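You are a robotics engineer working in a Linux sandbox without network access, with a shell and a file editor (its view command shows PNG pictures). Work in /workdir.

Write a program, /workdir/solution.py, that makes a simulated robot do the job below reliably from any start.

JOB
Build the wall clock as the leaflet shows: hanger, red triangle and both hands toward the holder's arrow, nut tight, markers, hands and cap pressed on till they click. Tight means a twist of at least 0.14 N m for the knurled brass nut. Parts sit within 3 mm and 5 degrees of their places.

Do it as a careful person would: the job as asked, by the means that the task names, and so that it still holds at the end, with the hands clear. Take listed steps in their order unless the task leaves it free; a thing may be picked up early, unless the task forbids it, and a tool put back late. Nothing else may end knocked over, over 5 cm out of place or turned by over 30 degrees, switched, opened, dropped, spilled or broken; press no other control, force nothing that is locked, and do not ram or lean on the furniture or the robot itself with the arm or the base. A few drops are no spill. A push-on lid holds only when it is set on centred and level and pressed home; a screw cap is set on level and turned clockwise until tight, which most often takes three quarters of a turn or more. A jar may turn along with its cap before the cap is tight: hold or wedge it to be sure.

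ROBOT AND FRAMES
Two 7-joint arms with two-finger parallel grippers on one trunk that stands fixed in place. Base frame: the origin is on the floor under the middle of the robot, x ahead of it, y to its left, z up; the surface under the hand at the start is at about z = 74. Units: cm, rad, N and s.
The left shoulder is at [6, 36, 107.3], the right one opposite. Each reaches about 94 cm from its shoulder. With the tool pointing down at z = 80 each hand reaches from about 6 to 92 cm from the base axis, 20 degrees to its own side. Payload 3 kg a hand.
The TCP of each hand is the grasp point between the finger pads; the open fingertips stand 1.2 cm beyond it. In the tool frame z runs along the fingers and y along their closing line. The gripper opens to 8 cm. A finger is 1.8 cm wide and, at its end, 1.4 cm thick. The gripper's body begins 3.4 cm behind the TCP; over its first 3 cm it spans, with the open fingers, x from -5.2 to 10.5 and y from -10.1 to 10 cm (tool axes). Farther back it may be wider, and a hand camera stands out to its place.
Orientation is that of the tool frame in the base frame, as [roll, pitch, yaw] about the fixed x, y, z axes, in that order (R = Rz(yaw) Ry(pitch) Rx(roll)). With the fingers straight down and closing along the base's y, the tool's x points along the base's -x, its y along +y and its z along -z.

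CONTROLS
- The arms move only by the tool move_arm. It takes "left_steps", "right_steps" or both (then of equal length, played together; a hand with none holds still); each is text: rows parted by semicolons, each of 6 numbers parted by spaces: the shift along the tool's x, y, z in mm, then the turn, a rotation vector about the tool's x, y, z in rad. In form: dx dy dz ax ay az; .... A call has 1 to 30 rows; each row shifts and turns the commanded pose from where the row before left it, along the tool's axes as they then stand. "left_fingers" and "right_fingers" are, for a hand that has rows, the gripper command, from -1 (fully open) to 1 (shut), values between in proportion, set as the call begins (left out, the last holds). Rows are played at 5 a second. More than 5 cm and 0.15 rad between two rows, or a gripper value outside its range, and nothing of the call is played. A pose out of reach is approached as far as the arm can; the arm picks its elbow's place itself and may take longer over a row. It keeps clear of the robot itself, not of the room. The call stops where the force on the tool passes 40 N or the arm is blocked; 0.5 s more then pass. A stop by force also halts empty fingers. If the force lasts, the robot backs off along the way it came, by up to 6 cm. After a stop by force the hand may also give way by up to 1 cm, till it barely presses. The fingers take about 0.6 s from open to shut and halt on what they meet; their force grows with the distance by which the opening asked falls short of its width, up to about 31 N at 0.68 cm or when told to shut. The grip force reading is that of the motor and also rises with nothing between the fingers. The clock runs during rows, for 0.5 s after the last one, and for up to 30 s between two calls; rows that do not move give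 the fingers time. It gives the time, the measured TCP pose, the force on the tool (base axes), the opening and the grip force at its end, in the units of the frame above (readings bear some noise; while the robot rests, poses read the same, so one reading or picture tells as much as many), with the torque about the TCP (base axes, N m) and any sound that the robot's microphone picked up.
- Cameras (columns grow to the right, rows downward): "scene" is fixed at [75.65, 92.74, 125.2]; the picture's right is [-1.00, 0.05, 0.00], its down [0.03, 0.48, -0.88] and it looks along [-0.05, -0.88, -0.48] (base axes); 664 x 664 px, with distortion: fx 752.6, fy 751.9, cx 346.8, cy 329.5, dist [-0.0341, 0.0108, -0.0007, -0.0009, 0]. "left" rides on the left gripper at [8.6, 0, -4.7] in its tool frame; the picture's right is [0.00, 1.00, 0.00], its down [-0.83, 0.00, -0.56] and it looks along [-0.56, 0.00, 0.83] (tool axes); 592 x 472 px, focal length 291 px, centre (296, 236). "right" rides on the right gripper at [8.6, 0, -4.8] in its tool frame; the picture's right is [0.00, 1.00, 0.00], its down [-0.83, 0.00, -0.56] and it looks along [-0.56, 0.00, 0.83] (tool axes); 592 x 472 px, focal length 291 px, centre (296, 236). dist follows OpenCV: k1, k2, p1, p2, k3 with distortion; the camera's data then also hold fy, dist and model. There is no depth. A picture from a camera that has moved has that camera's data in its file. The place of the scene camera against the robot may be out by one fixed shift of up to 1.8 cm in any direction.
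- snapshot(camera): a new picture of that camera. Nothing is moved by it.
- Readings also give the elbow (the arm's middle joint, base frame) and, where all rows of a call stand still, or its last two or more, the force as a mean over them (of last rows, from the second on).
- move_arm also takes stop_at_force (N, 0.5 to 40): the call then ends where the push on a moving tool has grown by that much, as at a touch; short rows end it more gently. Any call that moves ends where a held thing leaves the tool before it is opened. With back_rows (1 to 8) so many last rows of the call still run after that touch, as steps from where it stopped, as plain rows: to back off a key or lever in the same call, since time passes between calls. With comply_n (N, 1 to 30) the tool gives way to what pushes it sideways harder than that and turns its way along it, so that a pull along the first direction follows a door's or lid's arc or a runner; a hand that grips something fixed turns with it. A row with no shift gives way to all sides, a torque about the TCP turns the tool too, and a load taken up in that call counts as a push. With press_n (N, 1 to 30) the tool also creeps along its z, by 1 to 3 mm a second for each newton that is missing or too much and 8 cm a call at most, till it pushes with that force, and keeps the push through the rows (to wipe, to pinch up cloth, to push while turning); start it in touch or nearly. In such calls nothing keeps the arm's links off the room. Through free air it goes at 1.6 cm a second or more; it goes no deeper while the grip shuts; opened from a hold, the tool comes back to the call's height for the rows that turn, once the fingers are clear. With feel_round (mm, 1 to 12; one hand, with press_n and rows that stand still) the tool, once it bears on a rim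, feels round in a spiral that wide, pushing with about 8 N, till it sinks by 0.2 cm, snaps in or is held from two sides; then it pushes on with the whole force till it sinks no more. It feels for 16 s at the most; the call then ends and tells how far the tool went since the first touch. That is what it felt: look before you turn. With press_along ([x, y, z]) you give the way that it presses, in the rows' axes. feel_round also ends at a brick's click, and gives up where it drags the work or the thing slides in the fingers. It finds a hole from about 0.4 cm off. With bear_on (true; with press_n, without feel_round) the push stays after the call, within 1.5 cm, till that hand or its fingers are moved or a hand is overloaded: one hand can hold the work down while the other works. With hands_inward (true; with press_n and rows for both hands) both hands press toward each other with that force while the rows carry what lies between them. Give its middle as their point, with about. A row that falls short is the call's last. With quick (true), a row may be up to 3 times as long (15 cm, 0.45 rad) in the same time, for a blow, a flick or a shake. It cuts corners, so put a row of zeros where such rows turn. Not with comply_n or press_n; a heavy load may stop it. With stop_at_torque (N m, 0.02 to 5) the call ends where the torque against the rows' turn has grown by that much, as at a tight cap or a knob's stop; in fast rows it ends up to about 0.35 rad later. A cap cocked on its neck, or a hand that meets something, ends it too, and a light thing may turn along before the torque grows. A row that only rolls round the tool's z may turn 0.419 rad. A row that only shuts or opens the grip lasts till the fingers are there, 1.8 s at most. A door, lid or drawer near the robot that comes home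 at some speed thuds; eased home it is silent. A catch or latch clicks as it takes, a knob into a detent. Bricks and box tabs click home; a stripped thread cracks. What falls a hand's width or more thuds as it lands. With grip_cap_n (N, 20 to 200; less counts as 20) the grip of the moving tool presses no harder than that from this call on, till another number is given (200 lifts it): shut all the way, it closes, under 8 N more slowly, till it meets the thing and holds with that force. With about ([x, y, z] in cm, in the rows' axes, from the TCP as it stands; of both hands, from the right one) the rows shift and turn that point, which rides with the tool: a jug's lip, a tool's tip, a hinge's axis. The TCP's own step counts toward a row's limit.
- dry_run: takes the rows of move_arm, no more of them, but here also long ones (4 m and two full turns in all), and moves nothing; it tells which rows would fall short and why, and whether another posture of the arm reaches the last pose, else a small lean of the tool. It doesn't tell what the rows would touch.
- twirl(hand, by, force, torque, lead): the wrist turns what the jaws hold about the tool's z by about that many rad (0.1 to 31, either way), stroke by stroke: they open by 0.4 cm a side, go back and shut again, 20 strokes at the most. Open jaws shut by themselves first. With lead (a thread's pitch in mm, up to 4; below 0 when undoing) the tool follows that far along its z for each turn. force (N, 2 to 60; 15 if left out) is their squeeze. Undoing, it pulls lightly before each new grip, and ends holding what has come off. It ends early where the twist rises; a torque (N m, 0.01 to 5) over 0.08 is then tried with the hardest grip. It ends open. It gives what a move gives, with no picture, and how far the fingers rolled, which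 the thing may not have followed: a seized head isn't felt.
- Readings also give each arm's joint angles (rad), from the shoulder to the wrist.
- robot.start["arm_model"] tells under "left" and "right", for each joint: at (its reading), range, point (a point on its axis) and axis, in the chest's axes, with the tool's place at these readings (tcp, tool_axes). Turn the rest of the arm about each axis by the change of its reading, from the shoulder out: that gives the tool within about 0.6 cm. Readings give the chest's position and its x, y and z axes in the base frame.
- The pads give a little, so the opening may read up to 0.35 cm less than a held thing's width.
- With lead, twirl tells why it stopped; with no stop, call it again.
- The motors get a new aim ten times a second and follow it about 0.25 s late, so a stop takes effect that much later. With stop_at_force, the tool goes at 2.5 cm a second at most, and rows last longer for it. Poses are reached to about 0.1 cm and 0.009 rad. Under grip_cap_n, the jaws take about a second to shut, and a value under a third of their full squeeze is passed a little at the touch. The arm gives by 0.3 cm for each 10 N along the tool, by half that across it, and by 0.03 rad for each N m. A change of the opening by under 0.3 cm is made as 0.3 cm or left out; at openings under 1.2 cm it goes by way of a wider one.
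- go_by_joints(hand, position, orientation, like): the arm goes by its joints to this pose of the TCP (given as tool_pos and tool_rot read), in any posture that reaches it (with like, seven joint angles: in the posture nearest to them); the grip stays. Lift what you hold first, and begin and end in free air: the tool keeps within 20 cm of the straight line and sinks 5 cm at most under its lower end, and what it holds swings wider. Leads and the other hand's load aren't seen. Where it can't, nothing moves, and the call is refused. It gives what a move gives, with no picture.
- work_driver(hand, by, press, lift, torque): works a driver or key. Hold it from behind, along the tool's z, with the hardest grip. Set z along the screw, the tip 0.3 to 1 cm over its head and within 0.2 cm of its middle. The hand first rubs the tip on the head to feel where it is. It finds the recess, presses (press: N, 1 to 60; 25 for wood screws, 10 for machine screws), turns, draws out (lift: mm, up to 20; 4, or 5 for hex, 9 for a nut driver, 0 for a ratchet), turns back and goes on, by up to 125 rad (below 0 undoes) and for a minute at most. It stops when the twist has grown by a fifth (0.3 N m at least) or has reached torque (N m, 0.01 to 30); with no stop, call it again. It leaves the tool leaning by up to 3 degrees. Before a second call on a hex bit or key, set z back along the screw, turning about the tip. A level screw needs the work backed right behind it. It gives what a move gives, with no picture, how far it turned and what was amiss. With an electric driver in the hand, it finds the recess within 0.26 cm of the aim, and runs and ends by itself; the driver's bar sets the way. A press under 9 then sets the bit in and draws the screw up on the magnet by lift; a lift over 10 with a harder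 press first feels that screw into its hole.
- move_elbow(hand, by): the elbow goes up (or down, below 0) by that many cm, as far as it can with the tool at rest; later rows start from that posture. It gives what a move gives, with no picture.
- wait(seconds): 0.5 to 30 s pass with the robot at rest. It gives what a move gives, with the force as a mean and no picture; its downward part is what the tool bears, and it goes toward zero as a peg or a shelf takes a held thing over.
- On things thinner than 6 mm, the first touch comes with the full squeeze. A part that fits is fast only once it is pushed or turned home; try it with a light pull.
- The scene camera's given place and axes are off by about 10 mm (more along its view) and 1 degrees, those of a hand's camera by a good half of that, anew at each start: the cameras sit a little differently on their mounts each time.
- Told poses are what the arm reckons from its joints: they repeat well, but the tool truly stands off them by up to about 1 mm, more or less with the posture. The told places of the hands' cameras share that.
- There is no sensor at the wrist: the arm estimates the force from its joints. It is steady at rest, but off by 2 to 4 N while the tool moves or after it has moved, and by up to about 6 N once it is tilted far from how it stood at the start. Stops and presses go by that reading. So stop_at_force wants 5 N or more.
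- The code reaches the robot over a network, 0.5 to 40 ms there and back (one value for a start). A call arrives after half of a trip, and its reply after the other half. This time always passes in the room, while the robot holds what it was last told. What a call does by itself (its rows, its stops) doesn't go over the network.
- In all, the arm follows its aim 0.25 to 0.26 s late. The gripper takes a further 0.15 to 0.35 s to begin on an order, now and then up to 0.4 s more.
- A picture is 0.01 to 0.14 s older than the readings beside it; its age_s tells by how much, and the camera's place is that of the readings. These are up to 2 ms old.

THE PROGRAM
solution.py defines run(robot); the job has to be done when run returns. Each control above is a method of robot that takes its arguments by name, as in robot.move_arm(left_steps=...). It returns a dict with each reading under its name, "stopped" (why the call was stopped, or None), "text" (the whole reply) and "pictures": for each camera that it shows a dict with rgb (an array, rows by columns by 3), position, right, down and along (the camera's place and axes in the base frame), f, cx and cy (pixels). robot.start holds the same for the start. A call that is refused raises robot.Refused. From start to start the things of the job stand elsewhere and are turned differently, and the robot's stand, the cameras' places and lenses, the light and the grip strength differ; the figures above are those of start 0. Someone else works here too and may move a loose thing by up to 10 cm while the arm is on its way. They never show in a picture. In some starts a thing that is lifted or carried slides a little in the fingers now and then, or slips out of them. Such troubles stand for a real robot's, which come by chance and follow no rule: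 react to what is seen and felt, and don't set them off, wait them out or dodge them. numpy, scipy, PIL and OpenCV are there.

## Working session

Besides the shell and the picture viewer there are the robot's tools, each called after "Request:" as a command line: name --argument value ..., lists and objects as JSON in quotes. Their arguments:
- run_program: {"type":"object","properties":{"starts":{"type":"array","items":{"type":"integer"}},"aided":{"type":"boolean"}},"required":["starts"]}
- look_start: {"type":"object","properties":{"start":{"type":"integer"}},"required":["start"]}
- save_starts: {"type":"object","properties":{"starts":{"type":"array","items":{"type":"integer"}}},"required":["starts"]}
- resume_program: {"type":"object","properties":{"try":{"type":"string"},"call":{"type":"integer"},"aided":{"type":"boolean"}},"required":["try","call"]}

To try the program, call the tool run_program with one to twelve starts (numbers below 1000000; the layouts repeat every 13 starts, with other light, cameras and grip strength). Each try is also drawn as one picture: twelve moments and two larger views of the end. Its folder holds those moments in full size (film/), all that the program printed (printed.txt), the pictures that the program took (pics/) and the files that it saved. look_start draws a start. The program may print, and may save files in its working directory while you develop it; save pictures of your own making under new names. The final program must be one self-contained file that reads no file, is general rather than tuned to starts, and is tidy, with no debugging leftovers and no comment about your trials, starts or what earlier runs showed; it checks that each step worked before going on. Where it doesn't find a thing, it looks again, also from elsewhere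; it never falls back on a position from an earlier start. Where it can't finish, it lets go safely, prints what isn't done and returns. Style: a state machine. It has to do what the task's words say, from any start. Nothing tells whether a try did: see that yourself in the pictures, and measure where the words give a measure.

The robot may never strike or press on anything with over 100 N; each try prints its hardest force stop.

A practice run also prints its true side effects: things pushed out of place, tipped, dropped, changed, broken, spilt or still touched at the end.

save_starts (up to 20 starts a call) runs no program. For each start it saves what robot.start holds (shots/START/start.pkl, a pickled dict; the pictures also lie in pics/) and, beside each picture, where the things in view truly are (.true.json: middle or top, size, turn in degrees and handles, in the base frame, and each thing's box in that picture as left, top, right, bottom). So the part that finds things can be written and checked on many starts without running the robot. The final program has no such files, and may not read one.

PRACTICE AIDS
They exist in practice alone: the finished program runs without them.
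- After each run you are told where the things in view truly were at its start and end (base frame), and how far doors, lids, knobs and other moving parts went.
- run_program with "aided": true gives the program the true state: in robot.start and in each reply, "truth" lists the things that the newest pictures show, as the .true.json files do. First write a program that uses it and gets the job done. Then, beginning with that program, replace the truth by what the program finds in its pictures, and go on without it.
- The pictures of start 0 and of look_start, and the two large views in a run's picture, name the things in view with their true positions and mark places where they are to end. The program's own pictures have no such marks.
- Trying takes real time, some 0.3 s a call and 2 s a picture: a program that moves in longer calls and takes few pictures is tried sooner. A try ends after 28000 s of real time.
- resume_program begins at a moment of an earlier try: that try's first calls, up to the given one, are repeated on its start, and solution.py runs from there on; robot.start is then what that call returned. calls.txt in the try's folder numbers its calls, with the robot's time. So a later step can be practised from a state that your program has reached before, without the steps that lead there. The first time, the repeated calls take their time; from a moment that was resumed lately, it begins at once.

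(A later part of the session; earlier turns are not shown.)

Request:
run_program --starts '[100,101,102,103,104,105,106,107,108,109,110,111]'

```text
start 100: the program ran to its end; ended at 1200 s after 759 calls; force stops 0; side effects: none; picture: runs/072_start100/film.png
truly, at the start (base frame, cm): clock movement middle [83.4, 43.1, 77.4], turned 16.0 degrees; red rubber spacer middle [81.8, -10.3, 75.8], turned -99.0 degrees; blue resin dial middle [59.2, 44.7, 80.5], turned -100.0 degrees; steel washer middle [80.8, -16.2, 75.7], turned -99.0 degrees; knurled brass nut middle [79.8, -22.2, 75.2], turned -99.0 degrees; large gold marker middle [57.7, -3.9, 75.6], turned -89.0 degrees; large gold marker middle [57.8, -8.1, 75.6], turned -89.0 degrees; large gold marker middle [62.1, -3.8, 75.6], turned -89.0 degrees; large gold marker middle [62.2, -8.0, 75.6], turned -89.0 degrees; small white marker middle [57.9, -12.3, 75.6], turned -89.0 degrees; small white marker middle [58.0, -16.5, 75.6], turned -89.0 degrees; small white marker middle [58.1, -20.7, 75.6], turned -89.0 degrees; small white marker middle [58.2, -24.9, 75.6], turned -89.0 degrees; small white marker middle [62.3, -12.2, 75.6], turned -89.0 degrees; small white marker middle [62.4, -16.4, 75.6], turned -89.0 degrees; small white marker middle [62.5, -20.6, 75.6], turned -89.0 degrees
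truly, at the end (base frame, cm): blue resin dial middle [73.1, 15.0, 77.8], turned -91.0 degrees; knurled brass nut middle [73.1, 15.0, 78.9], turned -103.0 degrees; large gold marker middle [80.9, 14.9, 78.5], turned -59.0 degrees; large gold marker middle [73.0, 7.2, 78.5], turned -87.0 degrees; large gold marker middle [73.1, 22.8, 78.5], turned -55.0 degrees; large gold marker middle [65.3, 15.0, 78.5], turned -78.0 degrees; small white marker middle [79.9, 18.8, 78.5], turned -57.0 degrees; small white marker middle [79.8, 11.0, 78.5], turned -62.0 degrees; small white marker middle [76.9, 8.2, 78.5], turned -71.0 degrees; small white marker middle [66.4, 18.9, 78.5], turned -61.0 degrees; small white marker middle [77.0, 21.7, 78.5], turned -55.0 degrees; small white marker middle [69.2, 21.8, 78.5], turned -61.0 degrees; small white marker middle [69.1, 8.2, 78.5], turned -68.0 degrees; small white marker middle [66.3, 11.1, 78.5], turned -66.0 degrees; short hour hand middle [74.9, 14.9, 79.8], turned -90.0 degrees; long minute hand middle [75.9, 14.9, 80.7], turned -90.0 degrees
the clock is built

start 101: the program ran to its end; ended at 1264 s after 777 calls; force stops 0; side effects: none; picture: runs/072_start101/film.png
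truly, at the start (base frame, cm): clock movement middle [85.4, 35.6, 77.4], turned -4.0 degrees; red rubber spacer middle [74.9, -11.1, 75.8], turned -91.0 degrees; blue resin dial middle [66.5, 47.3, 80.5], turned -125.0 degrees; steel washer middle [74.8, -17.1, 75.7], turned -91.0 degrees; knurled brass nut middle [74.7, -23.1, 75.2], turned -91.0 degrees; large gold marker middle [58.0, -2.8, 75.6], turned -89.0 degrees; large gold marker middle [58.1, -7.0, 75.6], turned -89.0 degrees; large gold marker middle [62.4, -2.7, 75.6], turned -89.0 degrees; large gold marker middle [62.5, -6.9, 75.6], turned -89.0 degrees; small white marker middle [58.1, -11.2, 75.6], turned -89.0 degrees; small white marker middle [58.1, -15.4, 75.6], turned -89.0 degrees; small white marker middle [58.2, -19.6, 75.6], turned -89.0 degrees; small white marker middle [58.2, -23.8, 75.6], turned -89.0 degrees; small white marker middle [62.5, -11.1, 75.6], turned -89.0 degrees; small white marker middle [62.5, -15.3, 75.6], turned -89.0 degrees; small white marker middle [62.6, -19.5, 75.6], turned -89.0 degrees
truly, at the end (base frame, cm): blue resin dial middle [72.9, 14.9, 77.8], turned -91.0 degrees; knurled brass nut middle [72.9, 14.9, 78.9], turned -105.0 degrees; large gold marker middle [80.7, 14.8, 78.5], turned -59.0 degrees; large gold marker middle [72.7, 7.1, 78.5], turned -86.0 degrees; large gold marker middle [73.0, 22.7, 78.5], turned -55.0 degrees; large gold marker middle [65.1, 15.0, 78.5], turned -76.0 degrees; small white marker middle [79.7, 18.7, 78.5], turned -58.0 degrees; small white marker middle [79.5, 10.9, 78.5], turned -62.0 degrees; small white marker middle [76.6, 8.1, 78.5], turned -72.0 degrees; small white marker middle [66.2, 18.9, 78.5],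 turned -62.0 degrees; small white marker middle [76.9, 21.6, 78.5], turned -56.0 degrees; small white marker middle [69.1, 21.7, 78.5], turned -62.0 degrees; small white marker middle [68.8, 8.2, 78.5], turned -68.0 degrees; small white marker middle [66.0, 11.1, 78.5], turned -65.0 degrees; short hour hand middle [74.8, 14.9, 79.8], turned -90.0 degrees; long minute hand middle [75.8, 14.9, 80.7], turned -91.0 degrees
nut: the nut is no longer where it was
the clock is built

start 102: the program ran to its end; ended at 1215 s after 748 calls; force stops 0; side effects: none; picture: runs/072_start102/film.png
truly, at the start (base frame, cm): clock movement middle [87.1, 37.5, 77.4], turned -15.0 degrees; red rubber spacer middle [81.3, -6.3, 75.8], turned -78.0 degrees; blue resin dial middle [65.7, 46.4, 80.5], turned -111.0 degrees; steel washer middle [82.6, -12.2, 75.7], turned -78.0 degrees; knurled brass nut middle [83.8, -18.0, 75.2], turned -78.0 degrees; large gold marker middle [62.6, -2.0, 75.6], turned -100.0 degrees; large gold marker middle [61.8, -6.1, 75.6], turned -100.0 degrees; large gold marker middle [66.9, -2.7, 75.6], turned -100.0 degrees; large gold marker middle [66.2, -6.9, 75.6], turned -100.0 degrees; small white marker middle [61.1, -10.3, 75.6], turned -100.0 degrees; small white marker middle [60.4, -14.4, 75.6], turned -100.0 degrees; small white marker middle [59.6, -18.5, 75.6], turned -100.0 degrees; small white marker middle [58.9, -22.7, 75.6], turned -100.0 degrees; small white marker middle [65.4, -11.0, 75.6], turned -100.0 degrees; small white marker middle [64.7, -15.2, 75.6], turned -100.0 degrees; small white marker middle [64.0, -19.3, 75.6], turned -100.0 degrees
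truly, at the end (base frame, cm): blue resin dial middle [73.1, 14.8, 77.8], turned -90.0 degrees; knurled brass nut middle [73.1, 14.9, 78.9], turned -80.0 degrees; large gold marker middle [80.9, 14.8, 78.5], turned -119.0 degrees; large gold marker middle [73.1, 7.0, 78.5], turned -100.0 degrees; large gold marker middle [73.1, 22.6, 78.5], turned -114.0 degrees; large gold marker middle [65.3, 14.9, 78.5], turned -78.0 degrees; small white marker middle [79.8, 18.7, 78.5], turned -72.0 degrees; small white marker middle [79.8, 10.9, 78.5], turned -77.0 degrees; small white marker middle [77.0, 8.1, 78.5], turned -86.0 degrees; small white marker middle [66.3, 18.8, 78.5], turned -76.0 degrees; small white marker middle [77.0, 21.6, 78.5], turned -69.0 degrees; small white marker middle [69.2, 21.6, 78.5], turned -76.0 degrees; small white marker middle [69.2, 8.1, 78.5], turned -84.0 degrees; small white marker middle [66.3, 11.0, 78.5], turned -66.0 degrees; short hour hand middle [74.9, 14.9, 79.8], turned -90.0 degrees; long minute hand middle [75.9, 14.9, 80.7], turned -90.0 degrees
hour hand: the hour hand is no longer where it was
the clock is built

start 103: the program ran to its end; ended at 1297 s after 800 calls; force stops 0; side effects: none; picture: runs/072_start103/film.png
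truly, at the start (base frame, cm): clock movement middle [82.8, 40.5, 77.4], turned -19.0 degrees; red rubber spacer middle [86.6, -8.5, 75.8], turned -92.0 degrees; blue resin dial middle [64.5, 40.4, 80.5], turned -70.0 degrees; steel washer middle [86.3, -14.5, 75.7], turned -92.0 degrees; knurled brass nut middle [86.1, -20.5, 75.2], turned -92.0 degrees; large gold marker middle [64.9, -9.6, 75.6], turned -97.0 degrees; large gold marker middle [64.5, -13.7, 75.6], turned -97.0 degrees; large gold marker middle [69.3, -10.1, 75.6], turned -97.0 degrees; large gold marker middle [68.8, -14.2, 75.6], turned -97.0 degrees; small white marker middle [64.0, -17.9, 75.6], turned -97.0 degrees; small white marker middle [63.5, -22.1, 75.6], turned -97.0 degrees; small white marker middle [63.0, -26.3, 75.6], turned -97.0 degrees; small white marker middle [62.6, -30.4, 75.6], turned -97.0 degrees; small white marker middle [68.4, -18.4, 75.6], turned -97.0 degrees; small white marker middle [67.9, -22.6, 75.6], turned -97.0 degrees; small white marker middle [67.4, -26.8, 75.6], turned -97.0 degrees
truly, at the end (base frame, cm): blue resin dial middle [73.0, 14.9, 77.8], turned -90.0 degrees; knurled brass nut middle [73.1, 15.0, 78.9], turned -106.0 degrees; large gold marker middle [80.8, 14.9, 78.5], turned -60.0 degrees; large gold marker middle [72.9, 7.1, 78.5], turned -87.0 degrees; large gold marker middle [73.1, 22.7, 78.5], turned -55.0 degrees; large gold marker middle [65.2, 15.0, 78.5], turned -78.0 degrees; small white marker middle [79.8, 18.8, 78.5], turned -73.0 degrees; small white marker middle [79.7, 11.0, 78.5], turned -63.0 degrees; small white marker middle [76.9, 8.2, 78.5], turned -73.0 degrees; small white marker middle [66.3, 18.9, 78.5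], turned -61.0 degrees; small white marker middle [77.0, 21.7, 78.5], turned -72.0 degrees; small white marker middle [69.2, 21.7, 78.5], turned -61.0 degrees; small white marker middle [69.1, 8.2, 78.5], turned -69.0 degrees; small white marker middle [66.2, 11.1, 78.5], turned -67.0 degrees; short hour hand middle [74.9, 15.0, 79.8], turned -91.0 degrees; long minute hand middle [75.9, 15.0, 80.7], turned -91.0 degrees
the clock is built

start 104: the program ran to its end; ended at 1265 s after 804 calls; force stops 0; side effects: none; picture: runs/072_start104/film.png
truly, at the start (base frame, cm): clock movement middle [80.4, 40.3, 77.4], turned -22.0 degrees; red rubber spacer middle [83.4, -7.6, 75.8], turned -92.0 degrees; blue resin dial middle [63.3, 42.1, 80.5], turned -84.0 degrees; steel washer middle [83.3, -13.6, 75.7], turned -92.0 degrees; knurled brass nut middle [83.1, -19.6, 75.2], turned -92.0 degrees; large gold marker middle [64.7, -4.8, 75.6], turned -100.0 degrees; large gold marker middle [63.9, -9.0, 75.6], turned -100.0 degrees; large gold marker middle [69.0, -5.6, 75.6], turned -100.0 degrees; large gold marker middle [68.2, -9.8, 75.6], turned -100.0 degrees; small white marker middle [63.1, -13.1, 75.6], turned -100.0 degrees; small white marker middle [62.4, -17.2, 75.6], turned -100.0 degrees; small white marker middle [61.6, -21.4, 75.6], turned -100.0 degrees; small white marker middle [60.9, -25.5, 75.6], turned -100.0 degrees; small white marker middle [67.5, -13.9, 75.6], turned -100.0 degrees; small white marker middle [66.7, -18.0, 75.6], turned -100.0 degrees; small white marker middle [65.9, -22.2, 75.6], turned -100.0 degrees
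truly, at the end (base frame, cm): blue resin dial middle [73.1, 14.9, 77.8], turned -90.0 degrees; knurled brass nut middle [73.1, 14.9, 78.9], turned -105.0 degrees; large gold marker middle [80.9, 14.9, 78.5], turned -119.0 degrees; large gold marker middle [73.1, 7.1, 78.5], turned -86.0 degrees; large gold marker middle [73.2, 22.7, 78.5], turned -115.0 degrees; large gold marker middle [65.3, 14.9, 78.5], turned -79.0 degrees; small white marker middle [79.9, 18.8, 78.5], turned -73.0 degrees; small white marker middle [79.9, 11.0, 78.5], turned -79.0 degrees; small white marker middle [77.0, 8.1, 78.5], turned -89.0 degrees; small white marker middle [66.4, 18.8, 78.5], turned -62.0 degrees; small white marker middle [77.0, 21.6, 78.5], turned -71.0 degrees; small white marker middle [69.2, 21.6, 78.5], turned -77.0 degrees; small white marker middle [69.2, 8.1, 78.5], turned -84.0 degrees; small white marker middle [66.4, 11.0, 78.5], turned -67.0 degrees; short hour hand middle [74.9, 14.9, 79.8], turned -90.0 degrees; long minute hand middle [75.9, 14.9, 80.7], turned -90.0 degrees
the clock is built

start 105: the program ran to its end; ended at 1314 s after 795 calls; force stops 0; side effects: none; picture: runs/072_start105/film.png
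truly, at the start (base frame, cm): clock movement middle [87.0, 35.8, 77.4], turned -45.0 degrees; red rubber spacer middle [85.9, -9.3, 75.8], turned -97.0 degrees; blue resin dial middle [64.6, 37.0, 80.5], turned -92.0 degrees; steel washer middle [85.1, -15.3, 75.7], turned -97.0 degrees; knurled brass nut middle [84.4, -21.2, 75.2], turned -97.0 degrees; large gold marker middle [64.7, -8.1, 75.6], turned -85.0 degrees; large gold marker middle [65.0, -12.3, 75.6], turned -85.0 degrees; large gold marker middle [69.1, -7.8, 75.6], turned -85.0 degrees; large gold marker middle [69.4, -12.0, 75.6], turned -85.0 degrees; small white marker middle [65.4, -16.5, 75.6], turned -85.0 degrees; small white marker middle [65.7, -20.7, 75.6], turned -85.0 degrees; small white marker middle [66.0, -24.9, 75.6], turned -85.0 degrees; small white marker middle [66.4, -29.1, 75.6], turned -85.0 degrees; small white marker middle [69.7, -16.1, 75.6], turned -85.0 degrees; small white marker middle [70.1, -20.3, 75.6], turned -85.0 degrees; small white marker middle [70.4, -24.5, 75.6], turned -85.0 degrees
truly, at the end (base frame, cm): blue resin dial middle [73.0, 15.0, 77.8], turned -91.0 degrees; knurled brass nut middle [73.1, 15.0, 78.9], turned -126.0 degrees; large gold marker middle [80.8, 14.9, 78.5], turned -59.0 degrees; large gold marker middle [72.9, 7.2, 78.5], turned -70.0 degrees; large gold marker middle [73.1, 22.8, 78.5], turned -55.0 degrees; large gold marker middle [65.2, 15.1, 78.5], turned -62.0 degrees; small white marker middle [79.8, 18.8, 78.5], turned -57.0 degrees; small white marker middle [79.7, 11.0, 78.5], turned -62.0 degrees; small white marker middle [76.8, 8.2, 78.5], turned -57.0 degrees; small white marker middle [66.3, 19.0, 78.5],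 turned -47.0 degrees; small white marker middle [77.0, 21.7, 78.5], turned -54.0 degrees; small white marker middle [69.2, 21.8, 78.5], turned -62.0 degrees; small white marker middle [69.0, 8.3, 78.5], turned -56.0 degrees; small white marker middle [66.2, 11.2, 78.5], turned -52.0 degrees; short hour hand middle [74.9, 15.0, 79.8], turned -91.0 degrees; long minute hand middle [75.9, 15.0, 80.7], turned -91.0 degrees
nut: the right arm was stopped: stopped in row 16 (right hand): the held thing left the tool; the commanded pose is now the measured one
hour hand: the hour hand is not in the fingers
the clock is built

start 106: the program ran to its end; ended at 2094 s after 1207 calls; force stops 10, the hardest at 49 N; side effects: none; picture: runs/072_start106/film.png
truly, at the start (base frame, cm): clock movement middle [86.8, 37.9, 77.4], turned -18.0 degrees; red rubber spacer middle [84.8, -3.5, 75.8], turned -88.0 degrees; blue resin dial middle [66.9, 44.7, 80.5], turned -129.0 degrees; steel washer middle [85.0, -9.5, 75.7], turned -88.0 degrees; knurled brass nut middle [85.2, -15.5, 75.2], turned -88.0 degrees; large gold marker middle [60.4, -0.5, 75.6], turned -91.0 degrees; large gold marker middle [60.3, -4.7, 75.6], turned -91.0 degrees; large gold marker middle [64.8, -0.6, 75.6], turned -91.0 degrees; large gold marker middle [64.7, -4.8, 75.6], turned -91.0 degrees; small white marker middle [60.3, -8.9, 75.6], turned -91.0 degrees; small white marker middle [60.2, -13.1, 75.6], turned -91.0 degrees; small white marker middle [60.1, -17.3, 75.6], turned -91.0 degrees; small white marker middle [60.0, -21.5, 75.6], turned -91.0 degrees; small white marker middle [64.7, -9.0, 75.6], turned -91.0 degrees; small white marker middle [64.6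, -13.2, 75.6], turned -91.0 degrees; small white marker middle [64.5, -17.4, 75.6], turned -91.0 degrees
truly, at the end (base frame, cm): clock movement middle [82.4, 34.6, 77.4], turned -81.0 degrees; blue resin dial middle [81.2, 34.4, 76.9], turned -82.0 degrees; knurled brass nut middle [81.2, 34.4, 77.9], turned -100.0 degrees; large gold marker middle [88.9, 35.4, 77.6], turned -51.0 degrees; large gold marker middle [82.2, 26.7, 77.6], turned -78.0 degrees; large gold marker middle [80.2, 42.1, 77.6], turned -45.0 degrees; large gold marker middle [73.5, 33.4, 77.6], turned -69.0 degrees; small white marker middle [87.4, 39.1, 77.6], turned -48.0 degrees; small white marker middle [76.4, 40.6, 77.6], turned -62.0 degrees; small white marker middle [86.0, 28.2, 77.6], turned -62.0 degrees; small white marker middle [78.2, 27.2, 77.6], turned -61.0 degrees; small white marker middle [84.2, 41.6, 77.6], turned -61.0 degrees; small white marker middle [88.4, 31.4, 77.6], turned -55.0 degrees; small white marker middle [75.0, 29.6, 77.6], turned 6.0 degrees; small white marker middle [74.0, 37.4, 77.6], turned -53.0 degrees; short hour hand middle [83.1, 34.7, 78.9], turned -81.0 degrees
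commanded pose is now the measured one
hour hand: the right arm was stopped: stopped in row 7 (right hand): the force on the tool passed its limit at 49 N (the readings are from after the stop); the commanded pose is now the measured one
hour hand: the right arm was stopped: stopped in row 3 (right hand): the force on the tool passed its limit at 40 N (the readings are from after the stop); the commanded pose is now the measured one
hour hand: the hour hand can't be made out in the fingers
hour hand: the right arm was stopped: stopped in row 5 (right hand): the force on the tool passed its limit at 48 N (the readings are from after the stop); the commanded pose is now the measured one
hour hand: the right arm was stopped: stopped in row 3 (right hand): the force on the tool passed its limit at 40 N (the readings are from after the stop); the commanded pose is now the measured one
hour hand: the hour hand does not go on
hour hand: the right arm was stopped: stopped in row 5 (right hand): the force on the tool passed its limit at 44 N (the readings are from after the stop); the commanded pose is now the measured one
hour hand: the hour hand is not down on its seat
hour hand: the left arm was stopped: stopped in row 19 (left hand): the force on the tool passed its limit at 45 N (the readings are from after the stop); the commanded pose is now the measured one
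hour hand: the left arm fell short
hour hand: the hour hand is not down on its seat
hour hand: the left arm was stopped: stopped in row 20 (left hand): the force on the tool passed its limit at 43 N (the readings are from after the stop); the commanded pose is now the measured one
hour hand: the left arm fell short
hour hand: the hour hand is not down on its seat
hour hand: the left arm fell short
hour hand: the left arm fell short
hour hand: the hour hand is not down on its seat
hour hand: the left arm was stopped: stopped in row 14 (left hand): the force on the tool passed its limit at 40 N (the readings are from after the stop); the commanded pose is now the measured one
hour hand: the left arm was stopped: stopped in row 9 (left hand): the force on the tool passed its limit at 42 N (the readings are from after the stop); the commanded pose is now the measured one
hour hand: the left arm was stopped: stopped in row 12 (left hand): the held thing left the tool; the commanded pose is now the measured one
hour hand: the hour hand is nowhere in sight
not done: hour hand, minute hand, cap, last inspection

start 107: the program ran to its end; ended at 1295 s after 803 calls; force stops 1, the hardest at 40 N; side effects: none; picture: runs/072_start107/film.png
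truly, at the start (base frame, cm): clock movement middle [81.7, 41.7, 77.4], turned -7.0 degrees; red rubber spacer middle [84.6, -0.6, 75.8], turned -93.0 degrees; blue resin dial middle [61.0, 40.0, 80.5], turned -135.0 degrees; steel washer middle [84.2, -6.6, 75.7], turned -93.0 degrees; knurled brass nut middle [83.9, -12.6, 75.2], turned -93.0 degrees; large gold marker middle [65.1, -1.4, 75.6], turned -102.0 degrees; large gold marker middle [64.2, -5.5, 75.6], turned -102.0 degrees; large gold marker middle [69.4, -2.3, 75.6], turned -102.0 degrees; large gold marker middle [68.5, -6.4, 75.6], turned -102.0 degrees; small white marker middle [63.4, -9.6, 75.6], turned -102.0 degrees; small white marker middle [62.5, -13.7, 75.6], turned -102.0 degrees; small white marker middle [61.6, -17.8, 75.6], turned -102.0 degrees; small white marker middle [60.8, -21.9, 75.6], turned -102.0 degrees; small white marker middle [67.7, -10.5, 75.6], turned -102.0 degrees; small white marker middle [66.8, -14.6, 75.6], turned -102.0 degrees; small white marker middle [65.9, -18.7, 75.6], turned -102.0 degrees
truly, at the end (base frame, cm): blue resin dial middle [73.0, 15.0, 77.8], turned -89.0 degrees; knurled brass nut middle [73.1, 15.0, 78.9], turned -107.0 degrees; large gold marker middle [80.8, 15.1, 78.5], turned -90.0 degrees; large gold marker middle [73.1, 7.2, 78.5], turned -101.0 degrees; large gold marker middle [72.9, 22.8, 78.5], turned -114.0 degrees; large gold marker middle [65.2, 14.9, 78.5], turned -78.0 degrees; small white marker middle [79.7, 19.0, 78.5], turned -72.0 degrees; small white marker middle [79.8, 11.2, 78.5], turned -78.0 degrees; small white marker middle [77.0, 8.3, 78.5], turned -87.0 degrees; small white marker middle [66.2, 18.9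, 78.5], turned -76.0 degrees; small white marker middle [76.8, 21.8, 78.5], turned -71.0 degrees; small white marker middle [69.0, 21.7, 78.5], turned -76.0 degrees; small white marker middle [69.2, 8.2, 78.5], turned -84.0 degrees; small white marker middle [66.3, 11.1, 78.5], turned -80.0 degrees; short hour hand middle [74.9, 15.0, 79.8], turned -91.0 degrees; long minute hand middle [75.9, 15.0, 80.7], turned -90.0 degrees
minute hand: the minute hand is not in the fingers
the clock is built

start 108: the program ran to its end; ended at 1199 s after 746 calls; force stops 0; side effects: none; picture: runs/072_start108/film.png
truly, at the start (base frame, cm): clock movement middle [84.4, 42.8, 77.4], turned -38.0 degrees; red rubber spacer middle [80.0, -9.6, 75.8], turned -80.0 degrees; blue resin dial middle [64.9, 35.5, 80.5], turned -94.0 degrees; steel washer middle [81.1, -15.5, 75.7], turned -80.0 degrees; knurled brass nut middle [82.2, -21.4, 75.2], turned -80.0 degrees; large gold marker middle [59.4, -5.5, 75.6], turned -86.0 degrees; large gold marker middle [59.6, -9.7, 75.6], turned -86.0 degrees; large gold marker middle [63.8, -5.3, 75.6], turned -86.0 degrees; large gold marker middle [64.0, -9.5, 75.6], turned -86.0 degrees; small white marker middle [59.9, -13.9, 75.6], turned -86.0 degrees; small white marker middle [60.1, -18.1, 75.6], turned -86.0 degrees; small white marker middle [60.4, -22.3, 75.6], turned -86.0 degrees; small white marker middle [60.7, -26.5, 75.6], turned -86.0 degrees; small white marker middle [64.3, -13.7, 75.6], turned -86.0 degrees; small white marker middle [64.5, -17.8, 75.6], turned -86.0 degrees; small white marker middle [64.8, -22.0, 75.6], turned -86.0 degrees
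truly, at the end (base frame, cm): blue resin dial middle [73.1, 15.0, 77.8], turned -92.0 degrees; knurled brass nut middle [73.1, 15.1, 78.9], turned -81.0 degrees; large gold marker middle [80.9, 14.7, 78.5], turned -61.0 degrees; large gold marker middle [72.8, 7.2, 78.5], turned -87.0 degrees; large gold marker middle [73.3, 22.8, 78.5], turned -55.0 degrees; large gold marker middle [65.3, 15.2, 78.5], turned -63.0 degrees; small white marker middle [80.0, 18.7, 78.5], turned -58.0 degrees; small white marker middle [79.7, 10.9, 78.5], turned -63.0 degrees; small white marker middle [76.8, 8.1, 78.5], turned -72.0 degrees; small white marker middle [66.5, 19.1, 78.5], turned -46.0 degrees; small white marker middle [77.2, 21.6, 78.5], turned -56.0 degrees; small white marker middle [69.4, 21.9, 78.5], turned -61.0 degrees; small white marker middle [69.0, 8.4, 78.5], turned -68.0 degrees; small white marker middle [66.2, 11.3, 78.5], turned -50.0 degrees; short hour hand middle [74.9, 15.0, 79.8], turned -91.0 degrees; long minute hand middle [75.9, 15.0, 80.7], turned -91.0 degrees
the clock is built

start 109: the program ran to its end; ended at 1349 s after 828 calls; force stops 0; side effects: none; picture: runs/072_start109/film.png
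truly, at the start (base frame, cm): clock movement middle [86.9, 34.6, 77.4], turned -16.0 degrees; red rubber spacer middle [84.6, -5.6, 75.8], turned -91.0 degrees; blue resin dial middle [64.2, 39.2, 80.5], turned -129.0 degrees; steel washer middle [84.5, -11.6, 75.7], turned -91.0 degrees; knurled brass nut middle [84.5, -17.6, 75.2], turned -91.0 degrees; large gold marker middle [59.1, -1.3, 75.6], turned -87.0 degrees; large gold marker middle [59.3, -5.5, 75.6], turned -87.0 degrees; large gold marker middle [63.5, -1.1, 75.6], turned -87.0 degrees; large gold marker middle [63.7, -5.3, 75.6], turned -87.0 degrees; small white marker middle [59.5, -9.7, 75.6], turned -87.0 degrees; small white marker middle [59.8, -13.9, 75.6], turned -87.0 degrees; small white marker middle [60.0, -18.1, 75.6], turned -87.0 degrees; small white marker middle [60.2, -22.3, 75.6], turned -87.0 degrees; small white marker middle [63.9, -9.5, 75.6], turned -87.0 degrees; small white marker middle [64.1, -13.7, 75.6], turned -87.0 degrees; small white marker middle [64.4, -17.9, 75.6], turned -87.0 degrees
truly, at the end (base frame, cm): blue resin dial middle [73.1, 14.9, 77.8], turned -91.0 degrees; knurled brass nut middle [73.1, 14.9, 78.9], turned -107.0 degrees; large gold marker middle [80.9, 14.8, 78.5], turned -59.0 degrees; large gold marker middle [73.1, 7.1, 78.5], turned -87.0 degrees; large gold marker middle [73.2, 22.7, 78.5], turned -55.0 degrees; large gold marker middle [65.3, 15.0, 78.5], turned -78.0 degrees; small white marker middle [69.2, 8.2, 78.5], turned -86.0 degrees; small white marker middle [77.1, 21.6, 78.5], turned -54.0 degrees; small white marker middle [69.3, 21.7, 78.5], turned -61.0 degrees; small white marker middle [66.4, 18.8, 78.5], turned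 -60.0 degrees; small white marker middle [79.9, 18.7, 78.5], turned -57.0 degrees; small white marker middle [79.9, 10.9, 78.5], turned -63.0 degrees; small white marker middle [77.0, 8.1, 78.5], turned -72.0 degrees; small white marker middle [66.3, 11.1, 78.5], turned -61.0 degrees; short hour hand middle [74.9, 14.9, 79.8], turned -90.0 degrees; long minute hand middle [75.9, 14.9, 80.7], turned -91.0 degrees
white marker: the left arm was stopped: stopped in row 13 (left hand): the held thing left the tool; the commanded pose is now the measured one
the clock is built

start 110: the program ran to its end; ended at 1180 s after 732 calls; force stops 0; side effects: none; picture: runs/072_start110/film.png
truly, at the start (base frame, cm): clock movement middle [88.9, 35.9, 77.4], turned -14.0 degrees; red rubber spacer middle [81.8, -10.6, 75.8], turned -93.0 degrees; blue resin dial middle [62.0, 43.3, 80.5], turned -105.0 degrees; steel washer middle [81.5, -16.6, 75.7], turned -93.0 degrees; knurled brass nut middle [81.2, -22.6, 75.2], turned -93.0 degrees; large gold marker middle [59.7, -4.2, 75.6], turned -83.0 degrees; large gold marker middle [60.2, -8.4, 75.6], turned -83.0 degrees; large gold marker middle [64.1, -3.7, 75.6], turned -83.0 degrees; large gold marker middle [64.6, -7.9, 75.6], turned -83.0 degrees; small white marker middle [60.7, -12.6, 75.6], turned -83.0 degrees; small white marker middle [61.2, -16.8, 75.6], turned -83.0 degrees; small white marker middle [61.7, -20.9, 75.6], turned -83.0 degrees; small white marker middle [62.1, -25.1, 75.6], turned -83.0 degrees; small white marker middle [65.1, -12.1, 75.6], turned -83.0 degrees; small white marker middle [65.5, -16.3, 75.6], turned -83.0 degrees; small white marker middle [66.0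, -20.4, 75.6], turned -83.0 degrees
truly, at the end (base frame, cm): blue resin dial middle [73.0, 15.1, 77.8], turned -91.0 degrees; knurled brass nut middle [73.0, 15.1, 78.9], turned -114.0 degrees; large gold marker middle [80.8, 15.0, 78.5], turned -60.0 degrees; large gold marker middle [72.9, 7.3, 78.5], turned -71.0 degrees; large gold marker middle [73.1, 22.9, 78.5], turned -55.0 degrees; large gold marker middle [65.2, 15.2, 78.5], turned -63.0 degrees; small white marker middle [79.8, 18.9, 78.5], turned -57.0 degrees; small white marker middle [79.7, 11.1, 78.5], turned -64.0 degrees; small white marker middle [76.8, 8.3, 78.5], turned -71.0 degrees; small white marker middle [66.3, 19.1, 78.5], turned -46.0 degrees; small white marker middle [76.9, 21.8, 78.5], turned -55.0 degrees; small white marker middle [69.1, 21.9, 78.5], turned -65.0 degrees; small white marker middle [69.0, 8.4, 78.5], turned -70.0 degrees; small white marker middle [66.2, 11.3, 78.5], turned -55.0 degrees; short hour hand middle [74.9, 15.1, 79.8], turned -90.0 degrees; long minute hand middle [75.9, 15.0, 80.7], turned -91.0 degrees
the clock is built

start 111: the program ran to its end; ended at 1435 s after 952 calls; force stops 0; side effects: none; picture: runs/072_start111/film.png
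truly, at the start (base frame, cm): clock movement middle [85.5, 40.0, 77.4], turned -2.0 degrees; red rubber spacer middle [85.2, -5.8, 75.8], turned -86.0 degrees; blue resin dial middle [68.3, 45.7, 80.5], turned -63.0 degrees; steel washer middle [85.5, -11.8, 75.7], turned -86.0 degrees; knurled brass nut middle [85.9, -17.8, 75.2], turned -86.0 degrees; large gold marker middle [66.3, -3.9, 75.6], turned -93.0 degrees; large gold marker middle [66.0, -8.1, 75.6], turned -93.0 degrees; large gold marker middle [70.7, -4.2, 75.6], turned -93.0 degrees; large gold marker middle [70.4, -8.4, 75.6], turned -93.0 degrees; small white marker middle [65.8, -12.3, 75.6], turned -93.0 degrees; small white marker middle [65.6, -16.5, 75.6], turned -93.0 degrees; small white marker middle [65.3, -20.7, 75.6], turned -93.0 degrees; small white marker middle [65.1, -24.9, 75.6], turned -93.0 degrees; small white marker middle [70.2, -12.6, 75.6], turned -93.0 degrees; small white marker middle [70.0, -16.7, 75.6], turned -93.0 degrees; small white marker middle [69.7, -20.9, 75.6], turned -93.0 degrees
truly, at the end (base frame, cm): blue resin dial middle [73.0, 14.9, 77.8], turned -92.0 degrees; knurled brass nut middle [73.0, 14.9, 78.9], turned -112.0 degrees; large gold marker middle [80.8, 14.7, 78.5], turned -75.0 degrees; large gold marker middle [72.8, 7.1, 78.5], turned -87.0 degrees; large gold marker middle [73.2, 22.7, 78.5], turned -56.0 degrees; large gold marker middle [65.2, 15.1, 78.5], turned -78.0 degrees; small white marker middle [79.9, 18.6, 78.5], turned -72.0 degrees; small white marker middle [79.6, 10.8, 78.5], turned -63.0 degrees; small white marker middle [76.7, 8.0, 78.5], turned -71.0 degrees; small white marker middle [66.3, 19.0, 78.5], turned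 -61.0 degrees; small white marker middle [77.1, 21.5, 78.5], turned -71.0 degrees; small white marker middle [69.3, 21.8, 78.5], turned -62.0 degrees; small white marker middle [68.9, 8.3, 78.5], turned -69.0 degrees; small white marker middle [66.1, 11.2, 78.5], turned -64.0 degrees; short hour hand middle [74.9, 14.9, 79.8], turned -92.0 degrees; long minute hand middle [75.9, 14.9, 80.7], turned -91.0 degrees
movement: the movement does not go on
movement: the movement does not go on
dial: the dial does not lie level where it should
dial: the dial does not lie level where it should
the clock is built
```

```bash
cd /workdir && ls && cmp solution.py final_072.py && echo same && cat runs/072_start106/printed.txt && ls runs/072_start106 runs/072_start106/film && wc -l runs/072_start106/calls.txt
```

```text
final_050.py
final_072.py
mk.py
pics
runs
shots
solution.py
src
src_bak_043
src_old
start0
tmp
same
white marker: the left arm was stopped: stopped in row 15 (left hand): the held thing left the tool; the commanded pose is now the measured one
white marker: the white marker is no longer where it was
white marker: the right arm was stopped: stopped in row 12 (right hand): the held thing left the tool; the commanded pose is now the measured one
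hour hand: the hour hand is not down on its seat
hour hand: the hour hand is not down on its seat
hour hand: the right arm was stopped: stopped in row 20 (right hand): the force on the tool passed its limit at 42 N (the readings are from after the stop); the commanded pose is now the measured one
hour hand: the right arm was stopped: stopped in row 7 (right hand): the force on the tool passed its limit at 49 N (the readings are from after the stop); the commanded pose is now the measured one
hour hand: the right arm was stopped: stopped in row 3 (right hand): the force on the tool passed its limit at 40 N (the readings are from after the stop); the commanded pose is now the measured one
hour hand: the hour hand can't be made out in the fingers
hour hand: the right arm was stopped: stopped in row 5 (right hand): the force on the tool passed its limit at 48 N (the readings are from after the stop); the commanded pose is now the measured one
hour hand: the right arm was stopped: stopped in row 3 (right hand): the force on the tool passed its limit at 40 N (the readings are from after the stop); the commanded pose is now the measured one
hour hand: the hour hand does not go on
hour hand: the right arm was stopped: stopped in row 5 (right hand): the force on the tool passed its limit at 44 N (the readings are from after the stop); the commanded pose is now the measured one
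hour hand: the hour hand is not down on its seat
hour hand: the left arm was stopped: stopped in row 19 (left hand): the force on the tool passed its limit at 45 N (the readings are from after the stop); the commanded pose is now the measured one
hour hand: the left arm fell short
hour hand: the hour hand is not down on its seat
hour hand: the left arm was stopped: stopped in row 20 (left hand): the force on the tool passed its limit at 43 N (the readings are from after the stop); the commanded pose is now the measured one
hour hand: the left arm fell short
hour hand: the hour hand is not down on its seat
hour hand: the left arm fell short
hour hand: the left arm fell short
hour hand: the hour hand is not down on its seat
hour hand: the left arm was stopped: stopped in row 14 (left hand): the force on the tool passed its limit at 40 N (the readings are from after the stop); the commanded pose is now the measured one
hour hand: the left arm was stopped: stopped in row 9 (left hand): the force on the tool passed its limit at 42 N (the readings are from after the stop); the commanded pose is now the measured one
hour hand: the left arm was stopped: stopped in row 12 (left hand): the held thing left the tool; the commanded pose is now the measured one
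hour hand: the hour hand is nowhere in sight
not done: hour hand, minute hand, cap, last inspection
runs/072_start106:
calls.txt
film
film.png
pics
printed.txt
solution.py

runs/072_start106/film:
00_0s.png
01_56s.png
02_113s.png
03_193s.png
04_310s.png
05_488s.png
06_747s.png
07_926s.png
08_1144s.png
09_1412s.png
10_1739s.png
11_2094s.png
1207 runs/072_start106/calls.txt
```

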